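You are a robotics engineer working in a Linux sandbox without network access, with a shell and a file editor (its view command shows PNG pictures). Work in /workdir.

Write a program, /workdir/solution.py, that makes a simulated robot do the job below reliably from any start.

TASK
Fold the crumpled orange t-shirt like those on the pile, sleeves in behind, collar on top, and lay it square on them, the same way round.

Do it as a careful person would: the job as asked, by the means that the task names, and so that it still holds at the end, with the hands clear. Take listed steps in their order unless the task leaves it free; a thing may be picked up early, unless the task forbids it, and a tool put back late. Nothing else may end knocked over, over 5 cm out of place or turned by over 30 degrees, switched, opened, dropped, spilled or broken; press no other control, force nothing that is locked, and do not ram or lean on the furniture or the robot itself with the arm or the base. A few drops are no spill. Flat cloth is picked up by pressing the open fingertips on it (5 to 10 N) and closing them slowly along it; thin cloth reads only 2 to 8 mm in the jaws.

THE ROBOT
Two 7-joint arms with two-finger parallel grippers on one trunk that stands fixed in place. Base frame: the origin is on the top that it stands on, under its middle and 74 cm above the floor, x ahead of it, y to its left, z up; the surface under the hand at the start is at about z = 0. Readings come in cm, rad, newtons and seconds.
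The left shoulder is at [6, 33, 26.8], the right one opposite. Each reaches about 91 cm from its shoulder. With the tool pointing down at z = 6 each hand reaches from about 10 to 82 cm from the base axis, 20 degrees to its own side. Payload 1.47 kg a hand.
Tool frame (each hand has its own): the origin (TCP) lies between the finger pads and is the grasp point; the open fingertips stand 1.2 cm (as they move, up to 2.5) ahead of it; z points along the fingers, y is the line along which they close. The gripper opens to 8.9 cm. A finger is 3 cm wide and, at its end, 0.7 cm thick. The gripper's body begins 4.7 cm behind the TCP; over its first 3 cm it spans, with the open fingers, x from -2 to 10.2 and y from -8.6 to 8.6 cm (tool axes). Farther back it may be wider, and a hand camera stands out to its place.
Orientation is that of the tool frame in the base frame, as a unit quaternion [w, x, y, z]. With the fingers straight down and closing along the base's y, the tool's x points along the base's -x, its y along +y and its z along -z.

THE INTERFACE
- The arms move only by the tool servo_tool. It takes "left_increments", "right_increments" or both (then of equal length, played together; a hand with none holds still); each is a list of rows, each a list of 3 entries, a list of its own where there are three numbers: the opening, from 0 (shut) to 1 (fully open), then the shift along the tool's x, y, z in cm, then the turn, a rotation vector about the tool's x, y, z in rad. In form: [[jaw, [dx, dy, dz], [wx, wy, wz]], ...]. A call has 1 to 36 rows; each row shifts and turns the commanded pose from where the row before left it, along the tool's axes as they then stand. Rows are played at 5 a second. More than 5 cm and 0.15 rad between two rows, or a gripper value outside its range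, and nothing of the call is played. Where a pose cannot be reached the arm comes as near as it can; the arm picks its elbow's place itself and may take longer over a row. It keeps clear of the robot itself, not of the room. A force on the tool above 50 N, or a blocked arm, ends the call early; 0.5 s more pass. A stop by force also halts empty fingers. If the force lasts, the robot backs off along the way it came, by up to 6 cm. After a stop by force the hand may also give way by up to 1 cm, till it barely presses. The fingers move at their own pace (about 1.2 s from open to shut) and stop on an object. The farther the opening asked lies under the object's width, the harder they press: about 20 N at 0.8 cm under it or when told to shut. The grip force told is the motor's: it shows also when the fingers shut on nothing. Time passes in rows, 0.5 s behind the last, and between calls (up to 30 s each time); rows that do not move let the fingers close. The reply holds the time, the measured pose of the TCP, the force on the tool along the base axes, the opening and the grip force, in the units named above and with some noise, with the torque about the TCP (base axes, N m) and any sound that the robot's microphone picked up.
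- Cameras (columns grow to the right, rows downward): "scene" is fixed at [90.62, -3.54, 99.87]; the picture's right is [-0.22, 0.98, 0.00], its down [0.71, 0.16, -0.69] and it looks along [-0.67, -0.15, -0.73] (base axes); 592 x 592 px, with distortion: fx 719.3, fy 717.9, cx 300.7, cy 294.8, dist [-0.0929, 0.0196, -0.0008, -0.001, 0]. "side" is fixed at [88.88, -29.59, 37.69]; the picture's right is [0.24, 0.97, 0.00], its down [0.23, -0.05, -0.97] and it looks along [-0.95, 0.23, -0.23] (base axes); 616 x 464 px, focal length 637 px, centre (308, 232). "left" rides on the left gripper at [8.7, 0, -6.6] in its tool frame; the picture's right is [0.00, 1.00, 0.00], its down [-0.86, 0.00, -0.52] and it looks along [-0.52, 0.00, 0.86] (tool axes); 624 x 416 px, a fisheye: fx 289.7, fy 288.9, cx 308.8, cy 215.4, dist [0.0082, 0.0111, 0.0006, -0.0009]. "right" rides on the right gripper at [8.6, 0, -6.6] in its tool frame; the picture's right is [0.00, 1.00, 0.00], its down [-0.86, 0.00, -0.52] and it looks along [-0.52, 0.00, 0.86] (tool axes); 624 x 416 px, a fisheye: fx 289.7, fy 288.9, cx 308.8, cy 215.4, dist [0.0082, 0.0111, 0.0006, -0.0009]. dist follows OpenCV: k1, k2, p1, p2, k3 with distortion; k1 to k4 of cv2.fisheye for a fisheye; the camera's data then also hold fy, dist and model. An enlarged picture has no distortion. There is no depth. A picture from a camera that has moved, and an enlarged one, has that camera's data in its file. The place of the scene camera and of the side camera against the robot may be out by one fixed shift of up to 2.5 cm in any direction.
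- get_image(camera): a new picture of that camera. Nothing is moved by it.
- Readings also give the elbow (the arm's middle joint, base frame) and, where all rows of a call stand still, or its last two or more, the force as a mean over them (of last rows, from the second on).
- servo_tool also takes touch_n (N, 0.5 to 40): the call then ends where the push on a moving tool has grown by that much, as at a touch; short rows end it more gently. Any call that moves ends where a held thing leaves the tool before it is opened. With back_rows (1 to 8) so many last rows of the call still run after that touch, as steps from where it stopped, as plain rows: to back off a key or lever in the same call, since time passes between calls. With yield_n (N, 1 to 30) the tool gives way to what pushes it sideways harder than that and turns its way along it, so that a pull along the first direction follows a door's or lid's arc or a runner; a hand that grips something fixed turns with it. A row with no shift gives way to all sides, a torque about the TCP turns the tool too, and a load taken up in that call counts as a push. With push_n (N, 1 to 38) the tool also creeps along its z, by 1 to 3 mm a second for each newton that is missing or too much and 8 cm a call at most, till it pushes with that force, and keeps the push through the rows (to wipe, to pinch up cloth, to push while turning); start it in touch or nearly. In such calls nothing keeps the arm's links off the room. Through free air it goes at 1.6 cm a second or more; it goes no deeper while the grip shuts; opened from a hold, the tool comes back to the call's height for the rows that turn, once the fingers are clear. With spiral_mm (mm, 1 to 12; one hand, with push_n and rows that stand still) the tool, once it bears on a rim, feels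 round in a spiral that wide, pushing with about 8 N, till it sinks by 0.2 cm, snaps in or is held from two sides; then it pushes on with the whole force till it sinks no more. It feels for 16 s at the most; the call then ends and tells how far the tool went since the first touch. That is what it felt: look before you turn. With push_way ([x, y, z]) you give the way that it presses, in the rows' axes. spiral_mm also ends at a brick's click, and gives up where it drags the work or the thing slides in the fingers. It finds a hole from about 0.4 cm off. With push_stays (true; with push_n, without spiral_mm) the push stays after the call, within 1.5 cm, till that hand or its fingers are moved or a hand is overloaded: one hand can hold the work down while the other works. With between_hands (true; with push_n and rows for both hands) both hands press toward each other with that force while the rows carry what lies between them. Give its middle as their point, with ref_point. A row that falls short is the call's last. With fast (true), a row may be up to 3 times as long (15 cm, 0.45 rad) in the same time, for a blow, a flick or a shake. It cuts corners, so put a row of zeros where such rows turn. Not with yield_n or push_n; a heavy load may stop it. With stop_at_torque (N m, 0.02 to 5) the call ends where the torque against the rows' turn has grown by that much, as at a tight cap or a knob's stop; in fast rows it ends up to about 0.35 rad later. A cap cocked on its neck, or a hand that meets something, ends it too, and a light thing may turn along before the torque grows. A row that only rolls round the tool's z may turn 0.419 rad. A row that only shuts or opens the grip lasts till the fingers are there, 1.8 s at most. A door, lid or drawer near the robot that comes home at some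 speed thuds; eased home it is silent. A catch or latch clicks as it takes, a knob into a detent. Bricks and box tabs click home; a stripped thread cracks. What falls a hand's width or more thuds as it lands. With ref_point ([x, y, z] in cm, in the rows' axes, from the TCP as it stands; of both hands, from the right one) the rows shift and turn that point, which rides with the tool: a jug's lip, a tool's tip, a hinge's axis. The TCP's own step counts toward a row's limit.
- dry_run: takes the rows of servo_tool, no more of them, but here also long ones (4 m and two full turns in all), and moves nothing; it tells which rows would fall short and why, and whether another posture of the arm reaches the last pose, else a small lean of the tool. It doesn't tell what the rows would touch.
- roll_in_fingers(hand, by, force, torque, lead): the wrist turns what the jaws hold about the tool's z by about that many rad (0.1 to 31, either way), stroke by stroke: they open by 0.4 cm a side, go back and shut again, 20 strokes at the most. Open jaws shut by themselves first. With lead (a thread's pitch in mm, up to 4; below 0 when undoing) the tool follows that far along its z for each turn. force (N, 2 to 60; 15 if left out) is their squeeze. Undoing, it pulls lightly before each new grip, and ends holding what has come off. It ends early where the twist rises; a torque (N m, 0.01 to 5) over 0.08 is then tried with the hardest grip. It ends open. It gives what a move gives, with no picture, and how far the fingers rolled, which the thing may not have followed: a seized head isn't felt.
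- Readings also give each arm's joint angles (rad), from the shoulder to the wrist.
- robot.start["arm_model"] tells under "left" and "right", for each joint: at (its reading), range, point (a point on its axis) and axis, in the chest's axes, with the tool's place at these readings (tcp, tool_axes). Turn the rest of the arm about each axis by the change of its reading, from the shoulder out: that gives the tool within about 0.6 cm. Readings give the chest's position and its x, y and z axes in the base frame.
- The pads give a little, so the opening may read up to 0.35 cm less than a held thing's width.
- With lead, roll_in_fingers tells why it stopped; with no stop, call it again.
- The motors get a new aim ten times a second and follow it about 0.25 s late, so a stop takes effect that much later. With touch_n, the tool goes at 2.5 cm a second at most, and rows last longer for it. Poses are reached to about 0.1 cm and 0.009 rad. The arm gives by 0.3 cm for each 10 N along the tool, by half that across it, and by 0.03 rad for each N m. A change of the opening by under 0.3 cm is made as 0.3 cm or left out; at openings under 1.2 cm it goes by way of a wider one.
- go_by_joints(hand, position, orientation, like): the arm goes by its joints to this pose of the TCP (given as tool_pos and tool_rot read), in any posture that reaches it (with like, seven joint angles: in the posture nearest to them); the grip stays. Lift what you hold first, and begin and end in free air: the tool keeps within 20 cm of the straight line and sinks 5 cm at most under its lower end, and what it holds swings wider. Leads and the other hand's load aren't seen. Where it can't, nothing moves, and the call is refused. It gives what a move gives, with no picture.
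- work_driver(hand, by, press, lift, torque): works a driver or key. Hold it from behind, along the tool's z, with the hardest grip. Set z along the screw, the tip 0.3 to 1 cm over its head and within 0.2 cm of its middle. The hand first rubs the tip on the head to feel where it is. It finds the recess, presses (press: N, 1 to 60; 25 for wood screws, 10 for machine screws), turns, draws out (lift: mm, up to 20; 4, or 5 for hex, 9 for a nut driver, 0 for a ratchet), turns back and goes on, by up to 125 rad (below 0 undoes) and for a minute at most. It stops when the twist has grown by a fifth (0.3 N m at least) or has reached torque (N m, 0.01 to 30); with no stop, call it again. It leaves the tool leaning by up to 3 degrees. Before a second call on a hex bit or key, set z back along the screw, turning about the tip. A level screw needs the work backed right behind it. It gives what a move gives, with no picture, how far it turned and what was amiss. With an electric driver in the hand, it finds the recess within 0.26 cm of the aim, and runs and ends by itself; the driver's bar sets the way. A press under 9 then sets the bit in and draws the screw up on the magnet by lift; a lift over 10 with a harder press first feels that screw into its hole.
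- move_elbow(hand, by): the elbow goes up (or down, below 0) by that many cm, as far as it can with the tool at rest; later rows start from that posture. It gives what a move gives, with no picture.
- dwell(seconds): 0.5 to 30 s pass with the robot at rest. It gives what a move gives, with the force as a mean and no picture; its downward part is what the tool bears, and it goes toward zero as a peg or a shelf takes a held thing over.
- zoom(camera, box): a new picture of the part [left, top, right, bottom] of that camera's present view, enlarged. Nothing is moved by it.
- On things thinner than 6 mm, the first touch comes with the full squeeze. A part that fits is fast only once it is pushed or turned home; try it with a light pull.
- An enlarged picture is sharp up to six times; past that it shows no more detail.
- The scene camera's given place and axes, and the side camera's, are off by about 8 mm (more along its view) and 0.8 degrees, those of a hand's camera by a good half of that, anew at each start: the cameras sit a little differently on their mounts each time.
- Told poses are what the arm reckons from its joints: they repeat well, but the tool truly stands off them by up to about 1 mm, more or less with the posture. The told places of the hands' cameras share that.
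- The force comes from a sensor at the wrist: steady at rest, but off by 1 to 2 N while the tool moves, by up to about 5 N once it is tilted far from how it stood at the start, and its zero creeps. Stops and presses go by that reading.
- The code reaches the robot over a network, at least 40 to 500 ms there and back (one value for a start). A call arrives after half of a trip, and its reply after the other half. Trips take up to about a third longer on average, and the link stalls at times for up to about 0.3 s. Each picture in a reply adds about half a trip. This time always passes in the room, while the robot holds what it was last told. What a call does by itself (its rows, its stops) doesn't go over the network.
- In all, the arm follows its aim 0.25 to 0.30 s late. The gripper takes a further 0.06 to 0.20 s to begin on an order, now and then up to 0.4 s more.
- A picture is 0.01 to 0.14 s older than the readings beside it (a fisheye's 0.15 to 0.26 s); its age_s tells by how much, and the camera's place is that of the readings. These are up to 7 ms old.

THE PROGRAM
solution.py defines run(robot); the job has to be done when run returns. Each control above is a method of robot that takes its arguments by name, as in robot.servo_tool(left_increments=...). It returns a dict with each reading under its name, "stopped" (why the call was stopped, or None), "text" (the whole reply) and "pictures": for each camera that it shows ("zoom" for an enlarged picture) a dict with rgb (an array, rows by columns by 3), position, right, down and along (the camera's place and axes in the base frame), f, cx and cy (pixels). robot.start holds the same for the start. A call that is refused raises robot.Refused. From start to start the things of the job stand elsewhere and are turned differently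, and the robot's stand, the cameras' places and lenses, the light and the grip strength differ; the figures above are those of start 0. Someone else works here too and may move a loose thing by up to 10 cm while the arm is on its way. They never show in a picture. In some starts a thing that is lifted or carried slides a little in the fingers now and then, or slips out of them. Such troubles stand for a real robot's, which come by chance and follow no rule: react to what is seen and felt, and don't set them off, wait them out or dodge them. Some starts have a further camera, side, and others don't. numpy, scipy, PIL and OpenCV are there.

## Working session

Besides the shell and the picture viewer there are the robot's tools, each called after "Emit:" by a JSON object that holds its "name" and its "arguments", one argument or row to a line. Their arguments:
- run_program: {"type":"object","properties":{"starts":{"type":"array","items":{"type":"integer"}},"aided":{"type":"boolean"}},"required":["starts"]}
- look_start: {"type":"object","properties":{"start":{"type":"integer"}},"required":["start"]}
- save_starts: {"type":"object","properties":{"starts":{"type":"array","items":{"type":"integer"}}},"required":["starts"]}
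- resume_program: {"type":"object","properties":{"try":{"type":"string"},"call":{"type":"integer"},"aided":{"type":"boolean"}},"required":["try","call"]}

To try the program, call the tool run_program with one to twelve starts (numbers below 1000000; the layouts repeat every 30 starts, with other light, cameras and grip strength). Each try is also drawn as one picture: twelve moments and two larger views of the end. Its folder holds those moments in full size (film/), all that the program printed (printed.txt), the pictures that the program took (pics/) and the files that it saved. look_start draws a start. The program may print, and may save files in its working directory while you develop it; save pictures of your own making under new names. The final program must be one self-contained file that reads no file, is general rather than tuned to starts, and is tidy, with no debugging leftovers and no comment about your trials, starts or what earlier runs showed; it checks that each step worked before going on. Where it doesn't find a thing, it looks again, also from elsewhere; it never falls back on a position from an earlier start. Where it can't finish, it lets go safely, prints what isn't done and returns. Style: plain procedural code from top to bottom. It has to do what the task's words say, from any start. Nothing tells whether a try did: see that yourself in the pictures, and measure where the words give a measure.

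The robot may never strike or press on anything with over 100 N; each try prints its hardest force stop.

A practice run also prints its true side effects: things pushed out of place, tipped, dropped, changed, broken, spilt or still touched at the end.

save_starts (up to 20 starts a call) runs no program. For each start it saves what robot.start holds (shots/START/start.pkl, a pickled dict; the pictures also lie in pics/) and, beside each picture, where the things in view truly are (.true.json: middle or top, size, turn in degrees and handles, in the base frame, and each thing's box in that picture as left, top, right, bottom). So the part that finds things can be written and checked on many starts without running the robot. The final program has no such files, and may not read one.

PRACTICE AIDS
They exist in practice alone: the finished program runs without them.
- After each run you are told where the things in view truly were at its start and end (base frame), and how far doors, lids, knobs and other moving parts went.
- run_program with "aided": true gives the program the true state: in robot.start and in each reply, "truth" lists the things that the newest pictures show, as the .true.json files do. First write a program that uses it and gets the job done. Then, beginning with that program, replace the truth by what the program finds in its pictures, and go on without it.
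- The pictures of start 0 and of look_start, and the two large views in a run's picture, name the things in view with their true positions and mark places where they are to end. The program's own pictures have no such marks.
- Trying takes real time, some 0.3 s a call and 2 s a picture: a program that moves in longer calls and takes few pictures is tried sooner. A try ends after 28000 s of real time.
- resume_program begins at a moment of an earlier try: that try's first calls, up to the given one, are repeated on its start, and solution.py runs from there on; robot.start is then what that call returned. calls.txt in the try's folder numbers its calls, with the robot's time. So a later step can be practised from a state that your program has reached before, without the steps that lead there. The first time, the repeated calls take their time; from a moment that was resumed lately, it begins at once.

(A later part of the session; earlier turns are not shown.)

```bash
cd /workdir; wc -l dev/p*.py; cat dev/p0_dev.py; cat dev/p1_motion.py
```

```text
    94 dev/p0_dev.py
   288 dev/p1_motion.py
   233 dev/p2_029.py
   217 dev/p2_old.py
   253 dev/p2_view.py
   242 dev/p3_029.py
   244 dev/p3_030.py
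   244 dev/p3_036.py
   244 dev/p3_hands.py
   185 dev/p3_old.py
   539 dev/p4_029.py
   556 dev/p4_030.py
   632 dev/p4_036.py
   606 dev/p4_e1.py
   464 dev/p4_foldhold.py
   363 dev/p4_old.py
   500 dev/p4_spread.py
   650 dev/p4_steps.py
  6554 total
import time as _time
_T0 = _time.time()
P = {"margin": 0.5, "closing": 3, "release": 0.45, "sleeve": 4.2, "hem": 3.4, "half": 4.2, "packet": 3.0, "lean": 25, "bend": 0.3, "drop": 2.0,
     "slack": 3.0, "wipe": 2.5, "flat": 0.8, "lax": 1.4, "over": 1.0, "lay lean": 0, "steps": 17, "hem x": 11.0, "corner": 2.8, "taper": 1.2,
     "collar first": 1, "collar half": 25.2, "half margin": 0.6, "half drop": 3.5, "half wipe": 2.5, "packet margin": 0.5, "packet wipe": 3,
     "half cost": [8, 4, 0], "packet cost": [2, 0.5, 0], "inset": 2.0, "push lean": 12, "slide": 11, "lift": 20, "taut": 0.3, "pile y": 42,
     "floor": 0.1, "half back": [6, 7.5, 9], "half taut": 0.2, "half lean": 25, "shares": [0.2, 0.5, 0.6, 0.85, 1, 1], "half hang": 20, "open steps": 9, "pull": 2.5, "far lean": 27, "turn r": 8, "turn n": 6, "turn up": 0.15, "hem spare": 3.9, "free": 15.8, "scoop": 4.6, "scoop margin": -0.6, "hang lean": 30}
P.update({"hem x": 8.7, "top x": 7.0, "top z": 45, "hem z": 2, "slant": 25, "packet length": 22.8, "half back": [4, 5.5, 7], "loss": 1.0, "half": 3.6, "half drop": 3.2, "half hang": 15,
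     "half lean": 28, "hem spare": 3.3, "collar spare": 6, "shift": 0.0, "over": 1.2, "pile lean": 40, "pile hang": 15, "scoop": 4.4, "sink": 2.5, "grip end": 1, "kind": "edge", "corner": 2.0, "sleeve": 2.6, "lines": (8.4, 9.7), "short": 0.7, "sleeve inset": 1.3, "corner inset": 0.9, "hem wipe": 0.6, "crease spare": 4.2, "pile y": 33, "steps": 15})
P.update({"widest": 20, "tension": 2.5, "half": 2.8, "half back": [2.2, 3, 4, 5.5, 7], "half taut": 0.5, "half wipe": 0.3, "packet length": 25.0, "packet wipe": 1, "scoop": 4.0,
     "hem spare": 1.8, "lines": (8.3, 10.2), "tuck": 0.7, "tuck lean": 15, "tucks": 2, "shift": -0.3})
PITCH = [(0.12, 0.55, 1, 0, 15, 15, 0), (0.45, 0.8, 1, 0, 15, 35, 0), (0.8, 0.55, 2, 0, 15, 45, 0), (1, 0, 3.5, 0, 15, 48, 0)]
DRAG = [(0.12, 0.55, 1, 0.15, 28, 0, 0), (0.45, 0.8, 1, 0.5, 28, 0, 0), (0.8, 0.55, 2, 0.9, 45, -10, 3), (0.96, 0, 8.5, 1, 48, -10, 3.5), (1, 0, 3.5, 1, 48, -10, 0)]
P.update({"half path": PITCH, "half loss": 3.0, "half taut": 0, "half wipe": 0.3, "lines": (8.6, 10.2)})
P.update({"hem loss": 5.6, "pat jaw": 0.45, "pat n": 12})
P.update({"grip": "crease", "crease spare": 2.8, "packet length": 24.5, "end slants": [(0, 0), (2, 20), (4, 40)], "end inset": 2.6, "end scoop": 3.4, "end wipe": 2.5, "end out": 15, "gain": 6,
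  "end leans": [0, 10, 10, 10, 10, 15, 25, 45, 52]})
VARIANTS = {}
def snap(name):
    if P.get("snap"):
        ims = [take_picture(hand)["rgb"][60:416, 112:512] for hand in HANDS]
        W["snaps"] = W.get("snaps", 0) + 1
        cv2.imwrite("s%02d_%s.png" % (W["snaps"], name), np.vstack(ims)[:, :, ::-1])
def log(*a):
    with open("log.txt", "a") as f:
        print("[%5.1f %4.0f]" % (W["now"]["time"], _time.time() - _T0), *a, file=f)
def note_reply(paths=None):
    n = W["now"]
    log("   ", *["%s %s g%.2f F%s q%s" % (h[0], np.round(pose_of(h)[:6], 1).tolist(), n[h + "_finger_gap"], n[h + "_ft_force"], np.round(joints(h), 2).tolist()) for h in (paths or HANDS)])
    for l in n["text"].split("\n"):
        if "reach" in l or "stopp" in l or "sound" in l or "heard" in l:
            log("    !!", l[:150])
def truth():
    for t in W.get("truth") or []:
        if t["name"] == "orange t-shirt":
            return {k: t.get(k) for k in ("own_corners", "neck", "top_z", "lies_open", "centre")}
def truth_now():
    if not W["robot"].start.get("truth") or not P.get("peek", 1):
        return ""
    take_picture("scene")
    return truth()
def keep(name, image):
    W["kept"] = W.get("kept", 0) + 1
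    cv2.imwrite("v%02d_%s.png" % (W["kept"], name), image[:, :, ::-1] if image.ndim == 3 else image)
def show(view, near=None):
    im = np.ascontiguousarray((np.clip(view, 0, 1.3) * 190).astype(np.uint8))
    if near is None:
        return im
    r, c = ((near - MAP_FROM) / CELL).astype(int) + 100
    return cv2.resize(np.pad(im, ((100, 100), (100, 100), (0, 0)))[r - 80:r + 80, c - 80:c + 80], (250, 250), interpolation=cv2.INTER_CUBIC)
def dev_look(views, cloth):
    import pickle
    im = show((views[0][0] + views[1][0]) / 2)[100:350, 165:455].copy()
    box = box_of(cloth["mask"]) if cloth else {}
    if cloth:
        cv2.putText(im, "a%d p%d %.1fx%.1f f%.2f" % (cloth["area"], cloth["print"], box["width"], box["length"], box["fill"]), (3, 244), 0, 0.45, (0, 0, 200), 1)
    keep(W["stage"].replace(" ", "_"), im)
    log("LOOK", W["kept"], W["stage"].replace(" ", "_"), "area %d print %d call %d" % (cloth["area"] if cloth else 0, cloth["print"] if cloth else 0, W["robot"].calls), {k: np.round(v, 2).tolist() for k, v in box.items()}, truth())
    pickle.dump(dict({k: v for k, v in W.items() if k not in ("robot", "now", "truth")}, call=W["robot"].calls), open("state%02d.pkl" % W["kept"], "wb"), protocol=2)
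def dev_end():
    if P.get("end look", 1):
        views = [top_view(take_picture(hand), 0.5) for hand in HANDS]
        dev_look(views, find_cloth(views))
class Counting:
    def __init__(s, robot, calls=0):
        s.robot, s.calls, s.start, s.Refused = robot, calls, robot.start, robot.Refused
    def __getattr__(s, name):
        def call(**k):
            r = getattr(s.robot, name)(**k)
            s.calls += 1
            return r
        return call
STATE = None
def dev_setup(robot):
    import pickle, base64
    if STATE:
        W.update(pickle.loads(base64.b64decode(STATE)))
        W.update(robot=Counting(robot, W.get("call", 0)), now=robot.start, kept=0)
        P.update(RESUME)
        if "claim" in P:
            import os
            for k, v in enumerate(P["claim"]):
                try:
                    os.close(os.open("/tmp/claim_%s_%d" % (P["tag"], k), os.O_CREAT | os.O_EXCL)); P.update(v); log("claimed", k, v); break
                except OSError as e:
                    log("claim", k, e)
        if "by time" in P:
            P.update(P["by time"][min(P["by time"], key=lambda t: abs(t - robot.start["time"]))])
            log("P", {k: v for k, v in P.items() if k != "by time"})
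        return True
    p = np.array(robot.start["left_tool_pos"] + robot.start["right_tool_pos"])
    W["sid"] = int(np.argmin(np.linalg.norm(np.array(IDS) - p, axis=1)))
    P.update(VARIANTS.get(W["sid"], {}))
IDS = [[38.83, 5.23, 32.39, 40.5, -36.6, 28.96], [46.22, 2.26, 30.47, 34.26, -31.12, 35.69], [38.93, 4.39, 30.16, 45.87, -43.17, 28.98], [46.25, -1.87, 35.98, 42.48, -34.94, 30.66], [38.79, -5.26, 29.04, 41.56, -47.56, 34.35], [38.46, -7.33, 33.71, 40.67, -44.2, 28.57], [39.06, -2.67, 35.45, 37.1, -43.67, 30.26], [49.11, 1.58, 31.29, 42.64, -45.25, 32.78], [53.83, -2.22, 26.16, 42.32, -48.48, 32.9], [38.71, -5.88, 31.0, 37.78, -51.77, 35.28], [48.85, 3.41, 26.74, 44.14, -46.5, 28.18], [31.95, -2.87, 36.68, 40.65, -49.55, 29.57], [38.54, -6.91, 34.78, 41.8, -48.52, 27.9], [41.72, 20.03, 31.31, 36.69, -13.68, 36.27], [36.5, 14.16, 36.08, 42.66, -17.89, 27.89], [35.49, 16.52, 33.05, 36.28, -14.76, 32.55], [46.66, 20.85, 26.18, 42.69, -17.97, 27.01], [46.27, -1.86, 35.39, 34.18, -45.37, 34.69], [46.24, -2.01, 32.89, 40.37, -51.8, 31.95], [38.88, -4.73, 29.6, 41.49, -48.83, 29.57], [46.3, -1.92, 28.72, 31.49, -46.46, 28.82], [39.01, 3.44, 31.14, 36.56, -28.33, 35.58], [45.57, -8.14, 25.97, 33.25, -51.33, 36.75], [38.94, 4.31, 32.47, 45.03, -36.76, 27.5], [42.98, 17.11, 29.65, 44.12, -13.74, 27.5], [31.79, -3.89, 36.65, 38.27, -51.37, 35.12], [40.07, 23.19, 33.9, 41.42, -20.65, 31.22], [46.26, 2.81, 35.17, 38.05, -37.48, 30.49], [46.17, 3.2, 26.36, 33.98, -31.4, 35.17], [42.58, 18.07, 30.44, 37.66, -10.65, 36.11]]
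import numpy as np
import cv2
from scipy import ndimage
from scipy.spatial import cKDTree
from scipy.spatial.transform import Rotation as Rot

# A pose is [x, y, z, yaw, lean x, lean y, jaw] in cm and degrees; x, y and z are those of the shut
# fingertips. With no lean the fingers point straight down; the lean is the way that the wrist tips
# over. Yaw is not wrapped.
HANDS = ("left", "right")
SIDE = {"left": 1, "right": -1}
FINGERTIPS = np.array([0, 0, 2.45])  # in the tool frame, with the jaws half shut or more
FULL_OPENING = 8.9
FINGERS_DOWN = np.diag([-1.0, 1.0, -1.0])
# Balls that cover an arm which stands straight up: link, place from the shoulder, radius.
ARM_BALLS = np.array([
    (0, 0, 0, -24, 6), (0, 0, 0, -18, 4.8), (0, 0, 0, -12, 4.8), (1, 0, -1, -5, 5), (1, 0, -2, 0, 5),
    (2, 0, 8, 0, 5), (2, 0, 8, 8, 5), (2, 0, 2, 13, 5), (3, 0, 0, 19, 5), (3, 3, -4, 25, 5),
    (3, 5.2, -5, 29.3, 5), (4, 5.2, 5, 29.3, 5), (4, 2, 7, 35, 5), (4, -2.5, 7, 40, 4.5),
    (4, -2.5, 0, 42, 4.8), (5, -2.5, -1, 49, 4.6), (5, -2.5, -5, 56, 4), (5, -2.5, -6.5, 63.6, 4.2),
    (6, -2.5, 1, 63.6, 4.6), (6, -10.1, 0, 62, 4.6), (6, -10.1, 0, 68, 4.4)])
# Balls that cover a gripper, in the tool frame: place, shift along y when fully open, radius.
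HAND_BALLS = np.array([
    (0, 0, -14, 0, 4.5), (0, 2.5, -9, 0, 4), (0, -2.5, -9, 0, 4), (-4.5, 0, -9, 0, 2.6), (5, 0, -10, 0, 2),
    (8.7, 0, -7.5, 0, 2.4), (0, 3, -4, 3.8, 1.8), (0, -3, -4, -3.8, 1.8), (0, 0.5, 0, 4.4, 1.5),
    (0, -0.5, 0, -4.4, 1.5)])
RADII = np.r_[ARM_BALLS[:, 4], HAND_BALLS[:, 4]]
MAST = np.array([(0, 0, 1, 4.8), (1, 0, 9, 4), (-5, 0, 9, 3.5)] + [(-0.1 * z, 0, z, 2.5) for z in range(14, 95, 4)])
ROOM = 3.0  # cm that a route should leave to all obstacles

W = {}  # what is known at present: the robot, its last readings, the room


def learn_arms(start):
    """Works out each arm's joint axes in the posture where all joints read zero."""
    W["arm"] = {}
    for hand in HANDS:
        model = start["arm_model"][hand]
        axes = np.array(model["axis"], float)
        arm = {"axes": axes / np.linalg.norm(axes, axis=1, keepdims=True), "range": np.array(model["range"]),
               "points": np.array(model["point"]) + start["chest position"]}
        turns, shifts = link_frames(arm, -np.array(model["at"])[None])
        turns, shifts = turns[0], shifts[0]
        arm["points"] = np.einsum("kij,kj->ki", turns[:7], arm["points"]) + shifts[:7]
        arm["axes"] = np.einsum("kij,kj->ki", turns[:7], arm["axes"])
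        arm["tcp"] = turns[7] @ (np.array(model["tcp"]) + start["chest position"]) + shifts[7]
        arm["tool"] = turns[7] @ np.array(model["tool_axes"]).T
        arm["tips"] = arm["tcp"] + arm["tool"] @ FINGERTIPS
        W["arm"][hand] = arm


def link_frames(arm, q):
    """The turn and shift of every link for each row of joint angles."""
    turns, shifts = [np.tile(np.eye(3), (len(q), 1, 1))], [np.zeros((len(q), 3))]
    for k in range(7):
        cross = np.cross(np.eye(3), arm["axes"][k])
        angle = q[:, k, None, None]
        turn = np.eye(3) + np.sin(angle) * cross + (1 - np.cos(angle)) * (cross @ cross)
        shifts.append(shifts[-1] + np.einsum("nij,nj->ni", turns[-1], arm["points"][k] - turn @ arm["points"][k]))
        turns.append(turns[-1] @ turn)
    return np.stack(turns, 1), np.stack(shifts, 1)


def orientation(poses):
    poses = np.atleast_2d(poses)
    lean = np.radians(np.c_[-poses[:, 5], poses[:, 4], np.zeros(len(poses))])
    return Rot.from_rotvec(lean) * Rot.from_euler("z", poses[:, 3], degrees=True) * Rot.from_matrix(FINGERS_DOWN)


def tool_turn(hand):
    return Rot.from_quat(np.roll(W["now"][hand + "_tool_rot"], -1))


def joints(hand):
    return np.array(W["now"][hand + "_joint angles"], float)


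def foot(hand):
    return W["arm"][hand]["points"][0, :2]


def pose_of(hand):
    """The measured pose, with the yaw counted on as far as the last joint is wound."""
    turn = tool_turn(hand)
    place = W["now"][hand + "_tool_pos"] + turn.apply(FINGERTIPS)
    up = turn.apply([0, 0, -1])
    lean = up[:2] / max(np.hypot(*up[:2]), 1e-9) * np.degrees(np.arccos(np.clip(up[2], -1, 1)))
    across = Rot.from_rotvec(np.radians([lean[1], -lean[0], 0])).apply(turn.apply([0, 1, 0]))
    yaw = np.degrees(np.arctan2(-across[0], across[1]))
    reach = place[:2] + 27 * up[:2] - foot(hand)
    wound = np.degrees(np.arctan2(reach[1], reach[0]) + SIDE[hand] * joints(hand)[6]) + 180
    return np.r_[place, yaw + 360 * round((wound - yaw) / 360), lean, W["jaw"][hand]]


def follow(hand, q, paths):
    """Joint angles along each path as the servo picks them, and how far it misses each pose."""
    arm, q = W["arm"][hand], np.tile(q, (len(paths), 1))
    aims = orientation(paths.reshape(-1, 7)).as_matrix().reshape(*paths.shape[:2], 3, 3)
    turns, shifts = link_frames(arm, q)
    tips = turns[:, 7] @ arm["tips"] + shifts[:, 7]
    angles, misses = [], []
    for k in range(paths.shape[1]):
        for share in (1 / 3, 1 / 2, 1, 1):
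            axes = np.einsum("nkij,kj->nki", turns[:, :7], arm["axes"])
            points = np.einsum("nkij,kj->nki", turns[:, :7], arm["points"]) + shifts[:, :7]
            twist = Rot.from_matrix(aims[:, k] @ (turns[:, 7] @ arm["tool"]).transpose(0, 2, 1)).as_rotvec()
            error = share * np.c_[(paths[:, k, :3] - tips) / 100, twist]
            jacobian = np.concatenate([np.cross(axes, tips[:, None] - points) / 100, axes], 2)
            gram = jacobian.transpose(0, 2, 1) @ jacobian + 1e-4 * np.eye(6)
            q = q + np.clip(jacobian @ np.linalg.solve(gram, error[..., None]), -0.5, 0.5)[..., 0]
            turns, shifts = link_frames(arm, q)
            tips = turns[:, 7] @ arm["tips"] + shifts[:, 7]
        angles.append(q)
        misses.append(np.linalg.norm(paths[:, k, :3] - tips, axis=1))
    return np.stack(angles, 1), np.stack(misses, 1)


def balls(hand, q, jaw):
    """The centres of the balls that cover arm and gripper, for each row of joint angles."""
    arm = W["arm"][hand]
    turns, shifts = link_frames(arm, q)
    link = np.r_[ARM_BALLS[:, 0], np.full(len(HAND_BALLS), 7)].astype(int)
    local = HAND_BALLS[:, :3] + jaw[:, None, None] * np.outer(HAND_BALLS[:, 3], [0, 1, 0])
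    rest = np.concatenate([np.tile(ARM_BALLS[:, 1:4] + arm["points"][0], (len(q), 1, 1)),
                           local @ arm["tool"].T + arm["tcp"]], 1)
    return np.einsum("nkij,nkj->nki", turns[:, link], rest) + shifts[:, link]


def gaps(a, a_radii, b, b_radii):
    """The least gap between two sets of balls."""
    squares = (a * a).sum(-1)[..., :, None] + (b * b).sum(-1)[..., None, :] - 2 * a @ np.swapaxes(b, -1, -2)
    return (np.sqrt(np.maximum(squares, 0)) - a_radii[:, None] - b_radii).min((-1, -2))


def room_for(hand, paths):
    """The balls at each pose of each path, and the room in cm that is left there to each limit and obstacle."""
    q, miss = follow(hand, joints(hand), paths)
    c = balls(hand, q.reshape(-1, 7), paths[..., 6].ravel()).reshape(*q.shape[:2], -1, 3)
    low, high = W["arm"][hand]["range"].T
    return c, np.stack([
        5 - 5 * miss,
        75 - np.linalg.norm(c[..., 19, :] - W["arm"][hand]["points"][0], axis=-1),
        np.minimum(25 * np.minimum(q - low, high - q).min(-1), 0.3 + 8 * q[..., 5]),
        np.minimum(gaps(c[..., 16:, :], RADII[16:], c[..., :8, :], RADII[:8]) - 1.3,
                   gaps(c[..., 21:, :], RADII[21:], c[..., 8:15, :], RADII[8:15])),
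        gaps(c[..., 5:, :], RADII[5:], MAST[:, :3], MAST[:, 3]),
        np.minimum(c[..., 0] - RADII - W["walls"][0], W["walls"][1] - c[..., 0] - RADII + 1).min(-1),
        2 * (c[..., 5:-2, 2] - RADII[5:-2]).min(-1),
        gaps(c[..., 5:-2, :], RADII[5:-2], W["things"][:, :3], W["things"][:, 3]) + 2], -1)


def spread(hand, routes, counts):
    """Fills in the poses between the corners of each route, from where the hand stands."""
    corners = np.concatenate([np.tile(pose_of(hand), (len(routes), 1, 1)), routes], 1)
    return np.concatenate([a[:, None] + (b - a)[:, None] * (np.arange(1, n + 1) / n)[:, None]
                           for a, b, n in zip(corners.transpose(1, 0, 2), routes.transpose(1, 0, 2), counts)], 1)


def leg_rows(routes, step, turn):
    """How many rows each leg of the routes takes at so many cm and degrees a row."""
    counts = 1
    for hand, options in routes.items():
        legs = np.diff(np.concatenate([np.tile(pose_of(hand), (len(options), 1, 1)), options], 1), axis=1)
        need = np.maximum(np.linalg.norm(legs[..., :3], axis=-1) / step, np.linalg.norm(legs[..., 3:6], axis=-1) / turn)
        counts = np.maximum(counts, np.ceil(need.max(0)).astype(int))
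    return counts


def leeway(*spans):
    """Ways in which a route may be bent: one for each entry, of each corner, that has a span."""
    spans = np.array(spans, float)
    return np.array([np.where(np.arange(spans.size) == k, spans.ravel(), 0).reshape(spans.shape)
                     for k in np.flatnonzero(spans)]).reshape(-1, *spans.shape)


def lack(rooms):
    return np.maximum(ROOM - rooms, 0).reshape(len(rooms), -1)


def bend(routes, ways, counts):
    """Bends both hands' routes, as little as it takes, till they leave room. Gives routes, room and their cost."""
    split = len(ways["left"])
    amounts, best = np.zeros(split + len(ways["right"])), None
    for attempt in range(9):
        bent, c, rooms = {}, {}, {}
        for hand, own in zip(HANDS, (amounts[:split], amounts[split:])):
            nudges = own + 0.05 * np.eye(len(own) + 1, len(own), -1)
            bent[hand] = routes[hand] + np.tensordot(nudges, ways[hand], 1)
            c[hand], rooms[hand] = room_for(hand, spread(hand, bent[hand], counts))
        lefts = np.r_[0:split + 1, np.zeros(len(amounts) - split, int)]
        rights = np.r_[np.zeros(split + 1, int), 1:len(amounts) - split + 1]
        apart = gaps(c["left"][lefts], RADII, c["right"][rights], RADII)[..., None] - 0.5
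        both = np.concatenate([rooms["left"][lefts], rooms["right"][rights], apart], -1)
        room = both[0].min()
        cost = 2 * max(ROOM - room, 0) + 0.1 * amounts @ amounts
        if best is None or cost < best[2]:
            best = {hand: bent[hand][0] for hand in HANDS}, room, cost
            W["explain"] = "it%d bend %.1f " % (attempt, amounts @ amounts) + " ".join("%s%s %.1f@%d" % ("LR="[k // 8], "reach stretch joints self mast walls table things".split()[k % 8] if k < 16 else "", both[0, :, k].min(), np.searchsorted(np.cumsum(counts), both[0, :, k].argmin() + 1)) for k in range(17) if both[0, :, k].min() < 2.2)  #DEV
        if room > ROOM - 0.7 or not len(amounts) or room < -25 + 4 * min(attempt, 5):
            break
        lacks = lack(both)
        slopes = (lacks[1:] - lacks[0]) / 0.05
        step = np.linalg.solve(slopes @ slopes.T + 0.6 * np.eye(len(amounts)), slopes @ lacks[0] + 0.2 * amounts)
        amounts = amounts - step / max(1, np.abs(step).max() / 0.8)
    return best


def choose(options):
    """Picks and bends a route for each hand, out of its list of (route, ways to bend it, cost)."""
    routes = {hand: np.array([option[0] for option in options[hand]], float) for hand in HANDS}
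    counts = leg_rows(routes, 7, 30)
    c, costs = {}, {}
    for hand in HANDS:
        c[hand], rooms = room_for(hand, spread(hand, routes[hand], counts))
        costs[hand] = lack(rooms).max(1) + [option[2] for option in options[hand]]
    crowding = np.array([lack(gaps(each, RADII, c["right"], RADII)).max(1) for each in c["left"]])
    totals, best = np.add.outer(costs["left"], costs["right"]) + 0.7 * crowding, None
    for k in np.argsort(totals, axis=None)[:3]:
        picks = {hand: options[hand][i] for hand, i in zip(HANDS, np.unravel_index(k, totals.shape))}
        picked = {hand: np.array(picks[hand][0], float) for hand in HANDS}
        bent, room, cost = bend(picked, {hand: picks[hand][1] for hand in HANDS},
                                leg_rows({hand: picked[hand][None] for hand in HANDS}, 7, 30))
        cost += sum(picks[hand][2] for hand in HANDS)
        if best is None or cost < best["cost"]:
            best = {"routes": bent, "room": room, "cost": cost}
            best["explain"] = W["explain"]  #DEV
        if best["room"] > ROOM - 1.2:
            break
    return best


def move(routes, step=4.6, turn=8.0, rows=1, **options):
    """Plays the hands' routes together, at least `rows` rows to a leg. False if the robot stopped short.

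    Where cloth slips out of a hand, that is noted and the routes are played to their end."""
    routes = {hand: np.array(route, float).reshape(1, -1, 7) for hand, route in routes.items()}
    counts = np.maximum(leg_rows(routes, step, turn), rows)
    paths = {hand: spread(hand, route, counts)[0] for hand, route in routes.items()}
    longest = 3 if options.get("fast") else 1
    done = 0
    while done < counts.sum():
        parts, increments = {hand: path[done:done + 36] for hand, path in paths.items()}, {}
        for hand, part in parts.items():
            turns = Rot.concatenate([tool_turn(hand), orientation(part)])
            places = np.vstack([pose_of(hand)[:3], part[:, :3]]) - turns.apply(FINGERTIPS)
            shifts = turns[:-1].inv().apply(np.diff(places, axis=0))
            twists = (turns[:-1].inv() * turns[1:]).as_rotvec()
            shifts[0] *= min(1, 4.95 * longest / max(np.linalg.norm(shifts[0]), 1e-9))
            twists[0] *= min(1, 0.149 * longest / max(np.linalg.norm(twists[0]), 1e-9))
            increments[hand + "_increments"] = [[float(np.clip(jaw, 0, 1)), s.tolist(), t.tolist()]
                                                for jaw, s, t in zip(part[:, 6], shifts, twists)]
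        W["now"] = W["robot"].servo_tool(**increments, **options)
        why = W["now"]["stopped"]
        off = sum(np.linalg.norm(part[:, :3] - pose_of(hand)[:3], axis=1) for hand, part in parts.items())
        last = int(np.argmin(off)) if why else len(off) - 1
        W["jaw"].update({hand: float(part[last, 6]) for hand, part in parts.items()})
        note_reply(paths)  #DEV
        if why and "left the tool" in why:
            W["slipped"] = True
        elif why or (off[last] > 2.5 and "push_n" not in options):
            return False
        done += last + 1
    return True


def changed(pose, **parts):
    """A copy of the pose with some of xy, z, yaw, lean and jaw replaced."""
    pose = np.array(pose, float)
    for name, where in (("xy", slice(0, 2)), ("z", 2), ("yaw", 3), ("lean", slice(4, 6)), ("jaw", 6)):
        if name in parts:
            pose[where] = parts[name]
    return pose


def heading(degrees):
    return np.array([np.cos(np.radians(degrees)), np.sin(np.radians(degrees))])


def bearing(vector):
    return np.degrees(np.arctan2(vector[1], vector[0]))


def unit(vector):
    return np.asarray(vector, float) / max(np.linalg.norm(vector), 1e-9)


def normal(vector):
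    return np.array([-vector[1], vector[0]])
```

```bash
cd /workdir; cat dev/p2_view.py
```

```text
CELL = 0.25  # cm to a cell of the map of the table; rows run along x, columns along y
MAP_FROM = np.array([-25.0, -80.0])
MAP_SHAPE = (400, 640)
PLACES = MAP_FROM + CELL * np.indices(MAP_SHAPE).transpose(1, 2, 0)
HEM_WIDTH, SLEEVE_SPAN, SHIRT_LENGTH = 33.0, 51.0, 45.2  # of the shirt as it lies flat
FOLDED = (21.3, 23.6)  # about the width and length of a folded shirt
STRIP = 19.4  # between the folds of its sides; it spreads a little as it is folded further
PRINT_MARGINS = (14.5, 10.6, 7.4, 10.6)  # from the middle of its print to the collar, a side, the fold and a side
BODY_ROWS = np.arange(5.0, 20.0, 2)  # distances from the hem at which the body's sides are clear of the sleeves
# The outline of neck and shoulders, across and along the shirt from the middle between the collar's points.
NECK = np.array([(sign * across, along) for sign in (1, -1) for across, along in
                 ((1, -1.3), (3, -1), (5.8, 0), (7.5, -0.9), (9.5, -1.9), (11.5, -2.9), (13.5, -3.9))])


def take_picture(camera):
    reply = W["robot"].get_image(camera=camera)
    W["truth"] = reply.get("truth")  #DEV
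    return reply["pictures"][camera]


def top_view(picture, height):
    """A hand camera's picture as a map of the level at that height, and the cells that it shows."""
    offset = np.dstack([PLACES, np.full(MAP_SHAPE, height)]) - picture["position"]
    x, y, z = offset @ picture["right"], offset @ picture["down"], offset @ picture["along"]
    radius = np.hypot(x, y) + 1e-9
    angle = np.arctan2(radius, z)
    scale = angle * np.polyval(np.r_[picture["dist"][::-1], 1], angle ** 2) / radius
    columns, rows = picture["cx"] + picture["f"] * x * scale, picture["cy"] + picture["fy"] * y * scale
    rgb = np.ascontiguousarray(picture["rgb"])
    view = cv2.remap(rgb, columns.astype(np.float32), rows.astype(np.float32), cv2.INTER_LINEAR)
    seen = (angle < 1.04) & (rows > 1) & (rows < len(rgb) - 2) & (columns > 1) & (columns < rgb.shape[1] - 2)
    view = cv2.GaussianBlur(view.astype(np.float32), (0, 0), 0.7) + 1
    pale = seen & (view[..., 2] > 0.6 * view[..., 0]) & (PLACES[..., 0] < 48)
    bright = view[pale].sum(1) > np.median(view[pale].sum(1))
    return view / np.median(view[pale][bright], axis=0), seen


def orange(view):
    red, green, blue = view.transpose(2, 0, 1)
    return (green < 0.7 * red) & (blue < 0.6 * red) & (red > 0.15)


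def depth_in(mask):
    """How far each cell lies inside the mask, in cm; below zero outside."""
    inside, outside = (cv2.distanceTransform(m.astype(np.uint8), cv2.DIST_L2, 0) for m in (mask, ~mask))
    return CELL * np.where(mask, inside - 0.5, 0.5 - outside)


def value_at(field, places):
    cells = (np.asarray(places, float) - MAP_FROM) / CELL
    return ndimage.map_coordinates(field, np.moveaxis(cells, -1, 0), order=1, mode="nearest")


def blobs(mask, least):
    """The connected parts of a mask that cover at least so many square cm, the largest first."""
    labels, count = ndimage.label(mask)
    areas = np.bincount(labels.ravel(), minlength=count + 1)[1:] * CELL ** 2
    return [labels == k + 1 for k in np.argsort(-areas) if areas[k] >= least]


def box_of(mask, along=None):
    """Middle, direction, width and length of the smallest rectangle round a mask, and how full it is."""
    points = PLACES[mask].astype(np.float32)
    middle, (length, width), angle = cv2.minAreaRect(points)
    way = heading(angle)
    if width > length if along is None else abs(way @ along) < 0.707:
        way, width, length = normal(way), length, width
    if along is not None and way @ along < 0:
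        way = -way
    width, length = width + CELL, length + CELL
    return {"middle": np.array(middle), "along": way, "width": width, "length": length,
            "fill": len(points) * CELL ** 2 / (width * length)}


def beyond_box(box, places):
    """How far places lie outside a rectangle; below zero inside."""
    offset = places - box["middle"]
    return np.maximum(np.abs(offset @ box["along"]) - box["length"] / 2,
                      np.abs(offset @ normal(box["along"])) - box["width"] / 2)


def find_table_end(views):
    """Where the table ends ahead, and whether a board stands there rather than the grey floor lying beyond."""
    x, middle = PLACES[:, 0, 0], np.abs(PLACES[0, :, 1]) < 24
    bare = np.hstack([np.where((view[..., 1:2] < 0.58 * view[..., :1]), 1.0, view)[:, middle] for view, _ in views])
    profile = np.log(np.median(bare, axis=1))
    steps = np.abs(ndimage.gaussian_filter1d(profile, 2, axis=0, order=1)).sum(1) * ((x > 40) & (x < 71))
    end = np.argmax(steps > 0.6 * steps.max())
    end += np.argmax(steps[end:end + 8])
    red, _, blue = np.median(profile[end + 4:end + 16], axis=0)
    return x[end], red - blue > 0.3


def find_print(view, seen, near=None):
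    """The rectangle of a whole white print that lies on orange cloth, or None."""
    cloth = orange(view) & seen
    holes = ndimage.binary_fill_holes(cloth) & ~cloth
    for hole in blobs(holes, 60):
        box = box_of(hole)
        if box["fill"] > 0.82 and box["length"] < 14 and (near is None or np.linalg.norm(box["middle"] - near) < 14):
            return box
    return None


def find_clutter(views):
    """Places round the rims of dark things, such as a basket, that stand on the table near the work."""
    dark = np.all([(view.max(2) < 0.62) & ~ndimage.binary_fill_holes(orange(view)) & seen for view, seen in views], 0)
    dark &= (PLACES[..., 0] > 12) & (PLACES[..., 0] < min(W["end"] - 2, 50)) & (np.abs(PLACES[..., 1]) < 44)
    places = [np.zeros((0, 2))]
    for part in blobs(ndimage.binary_opening(dark, iterations=3), 60):
        low, high = PLACES[part].min(0) + 3, PLACES[part].max(0) - 3
        grid = np.mgrid[low[0]:high[0]:6j, low[1]:high[1]:3j]
        places.append(grid.reshape(2, -1).T)
    return np.vstack(places)


def find_cloth(views):
    """The shirt's silhouette from both hands' views, with its outline and how much of the print shows."""
    fields, weights, holes = [], [], []
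    for view, seen in views:
        cloth = orange(view) & seen & (PLACES[..., 0] < W["end"] + (-0.5 if W["board"] else 3))
        cloth = ndimage.binary_opening(cloth & (beyond_box(W["pile"], PLACES) > 0.6), iterations=1)
        holes.append(ndimage.binary_fill_holes(cloth) & ~cloth & (view[..., 2] > 0.55 * view[..., 0]))
        fields.append(np.clip(depth_in(ndimage.binary_fill_holes(cloth)), -4, 4))
        weights.append(np.clip(depth_in(seen), 0.001, 2))
    field = np.average(fields, axis=0, weights=weights)
    parts = blobs((field > 0) & (beyond_box(W["pile"], PLACES) > 0.6), 60)
    clear = [(part & (beyond_box(W["pile"], PLACES) > 6) & (np.abs(PLACES[..., 1]) < 42)).sum() for part in parts]
    if not parts or max(clear) * CELL ** 2 < 40:
        return None
    mask = ndimage.binary_fill_holes(parts[int(np.argmax(clear))])
    contour = max(cv2.findContours(mask.astype(np.uint8), cv2.RETR_EXTERNAL, cv2.CHAIN_APPROX_NONE)[0], key=len)
    outline = ndimage.gaussian_filter1d(MAP_FROM + CELL * contour[:, 0, ::-1], 1.5, axis=0, mode="wrap")
    normals = np.roll(outline, -3, 0) - np.roll(outline, 3, 0)
    normals = np.c_[normals[:, 1], -normals[:, 0]] / (np.linalg.norm(normals, axis=1, keepdims=True) + 1e-9)
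    normals *= np.sign(np.sum((outline - outline.mean(0)) * normals))
    known = depth_in(views[0][1] | views[1][1])
    real = (value_at(known, outline) > 0.8) & (outline[:, 0] < W["end"] - 0.8)
    return {"mask": mask, "depth": depth_in(mask), "area": mask.sum() * CELL ** 2, "middle": PLACES[mask].mean(0),
            "outline": (outline + 0.5 * CELL * normals)[real],
            "print": min((hole & mask).sum() for hole in holes) * CELL ** 2}


def find_corners(cloth):
    """The silhouette's jutting corners: place, the way into the cloth, and the share of a disc that cloth fills."""
    inside = PLACES[cloth["mask"]][::3]
    tree, corners = cKDTree(inside), []
    shares = 3 * CELL ** 2 * tree.query_ball_point(cloth["outline"], 4.5, return_length=True) / (np.pi * 4.5 ** 2)
    for k in np.argsort(shares):
        tip = cloth["outline"][k]
        if shares[k] < 0.43 and all(np.linalg.norm(tip - other[0]) > 5 for other in corners):
            corners.append((tip, unit(inside[tree.query_ball_point(tip, 4.5)].mean(0) - tip), shares[k]))
    return corners


def edge_along(depth, start, way):
    """How far a silhouette reaches from a place inside it along a direction."""
    steps = np.arange(0, 60, 0.1)
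    return steps[np.argmax(value_at(depth, start + steps[:, None] * way) < 0)]


def way_into(cloth, a, b):
    """The direction square to the line from a to b in which most of the cloth lies."""
    way = normal(unit(a - b))
    return way if (cloth["middle"] - a) @ way > 0 else -way


def find_hems(cloth, corners):
    """Straight edges between two square corners with straight sides, as (misfit, a, b); the likeliest hem comes first."""
    hems, rows, steps = [], np.arange(3, 16), np.arange(20)
    for k, (a, _, a_share) in enumerate(corners):
        for b, _, b_share in corners[:k]:
            width, along = np.linalg.norm(a - b), way_into(cloth, a, b)
            if cloth["area"] < 780 or not 24 < width < 38 or max(a_share, b_share) > 0.4:
                continue
            edge = value_at(cloth["depth"], np.linspace(a, b, len(steps)))
            dent = np.abs(edge - np.polyval(np.polyfit(steps, edge, 2), steps))[2:-2].max()
            sides = value_at(cloth["depth"], np.array([a, b]) + rows[:, None, None] * along)
            slopes, offsets = np.polyfit(rows, sides, 1)
            crook = np.abs(sides - np.outer(rows, slopes) - offsets).mean()
            hems.append((0.7 * np.abs(edge).mean() + 0.8 * dent + 4 * crook + 3 * abs(slopes.sum())
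                         + abs(slopes[0] - slopes[1]) + abs(width - HEM_WIDTH) / 8, a, b))
    log("  hems", [(round(m, 1), a.round().tolist(), b.round().tolist()) for m, a, b in sorted(hems, key=lambda hem: hem[0])[:2]], "corners", [(t.round().tolist(), round(float(s), 2)) for t, _, s in corners])  #DEV
    return sorted((hem for hem in hems if hem[0] < 3.15), key=lambda hem: hem[0])


def side_edges(cloth, shirt, sign, rows):
    """How far the cloth reaches to one side of the shirt's middle line, at some distances from its hem."""
    across = sign * normal(shirt["along"])
    return np.array([edge_along(cloth["depth"], shirt["hem"] + row * shirt["along"], across) for row in rows])


def extent(cloth, origin, way):
    return ((PLACES[cloth["mask"]] - origin) @ way).max()


def find_neck(cloth, shirt):
    """Where the outline of neck and shoulders fits best at the far end of the shirt, and its misfit there."""
    frame, fits = np.array([normal(shirt["along"]), shirt["along"]]), []
    places = shirt["hem"] + np.mgrid[-4:4.1:0.25, 38:49:0.25].reshape(2, -1).T @ frame
    for turn in range(-9, 10, 3):
        way = heading(bearing(shirt["along"]) + turn)
        outlines = places[:, None] + NECK @ np.array([normal(way), way])
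        misfits = np.minimum(np.abs(value_at(cloth["depth"], outlines)), 1.2).mean(1) + 0.005 * abs(turn)
        fits.append((places[np.argmin(misfits)], misfits.min()))
    return min(fits, key=lambda fit: fit[1])


def measure_flat(cloth, a, b):
    """The middle line and size of a shirt that lies flat with its hem from a to b; None if it doesn't lie so."""
    shirt = {"hem": (a + b) / 2, "along": way_into(cloth, a, b)}
    for _ in range(2):
        left, right = (side_edges(cloth, shirt, sign, BODY_ROWS) for sign in (1, -1))
        slope, offset = np.polyfit(BODY_ROWS, (left - right) / 2, 1)
        across = normal(shirt["along"])
        shirt = {"hem": shirt["hem"] + offset * across, "along": unit(shirt["along"] + slope * across)}
    neck, misfit = find_neck(cloth, shirt)
    if misfit < 0.42:
        waist = shirt["hem"] + 10 * shirt["along"]
        shirt = {"hem": waist - 10 * unit(neck - waist), "along": unit(neck - waist)}
    length = extent(cloth, shirt["hem"], shirt["along"])
    body = np.array([side_edges(cloth, shirt, sign, BODY_ROWS) for sign in (1, -1)])
    shoulders = [side_edges(cloth, shirt, sign, [length - 7])[0] for sign in (1, -1)]
    sleeves = [extent(cloth, shirt["hem"], sign * normal(shirt["along"])) for sign in (1, -1)]
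    overhangs = extent(cloth, 0, (1, 0)) > W["end"] + 0.5
    log("  flat? area %d length %.1f neck %.2f %s sleeves %s shoulders %s body %s" % (cloth["area"], length, misfit, neck.round(1), np.round(sleeves, 1), np.round(shoulders, 1), body.round(1).tolist()))  #DEV
    if (cloth["area"] < 1340 or not 40 < length < 49 or misfit > (0.7 if overhangs else 0.5) or min(shoulders) < 14
            or min(sleeves) < 18.3 or np.median(body.sum(0)) < 32 or np.abs(body - 16.8).max() > 2.4):
        return None
    return dict(shirt, length=length, half=np.median(body))


def measure_pile(pictures, near):
    """The pile's rectangle, with `along` toward the collar, its top and its print, from two pictures; or None."""
    marks = [find_print(*top_view(picture, 3), near) for picture in pictures]
    if None in marks:
        return None
    rays = [(picture["position"][:2] - mark["middle"]) / (picture["position"][2] - 3)
            for picture, mark in zip(pictures, marks)]
    rise = (marks[0]["middle"] - marks[1]["middle"]) @ (rays[1] - rays[0]) / np.sum((rays[1] - rays[0]) ** 2)
    mark = (marks[0]["middle"] + marks[1]["middle"] + rise * (rays[0] + rays[1])) / 2
    solid = np.all([ndimage.binary_fill_holes(orange(top_view(picture, 0.82 * (3 + rise))[0])) for picture in pictures], 0)
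    ways = [heading(bearing(marks[0]["along"]) + turn) for turn in (0, 90, 180, 270)]
    reaches = np.array([edge_along(depth_in(solid), mark, way) for way in ways])
    misfits = [np.minimum(np.abs(np.roll(reaches, -k) - PRINT_MARGINS), 4).sum() for k in range(4)]
    along = ways[int(np.argmin(misfits))]
    rough = {"middle": mark + 4.1 * along, "along": along, "width": FOLDED[0], "length": FOLDED[1]}
    parts = blobs(solid & (beyond_box(rough, PLACES) < 4), 300)
    if min(misfits) > 9 or not parts:
        return None
    return dict(box_of(parts[0], along), mask=parts[0], top=3 + rise, mark=mark, rough=rough)
```

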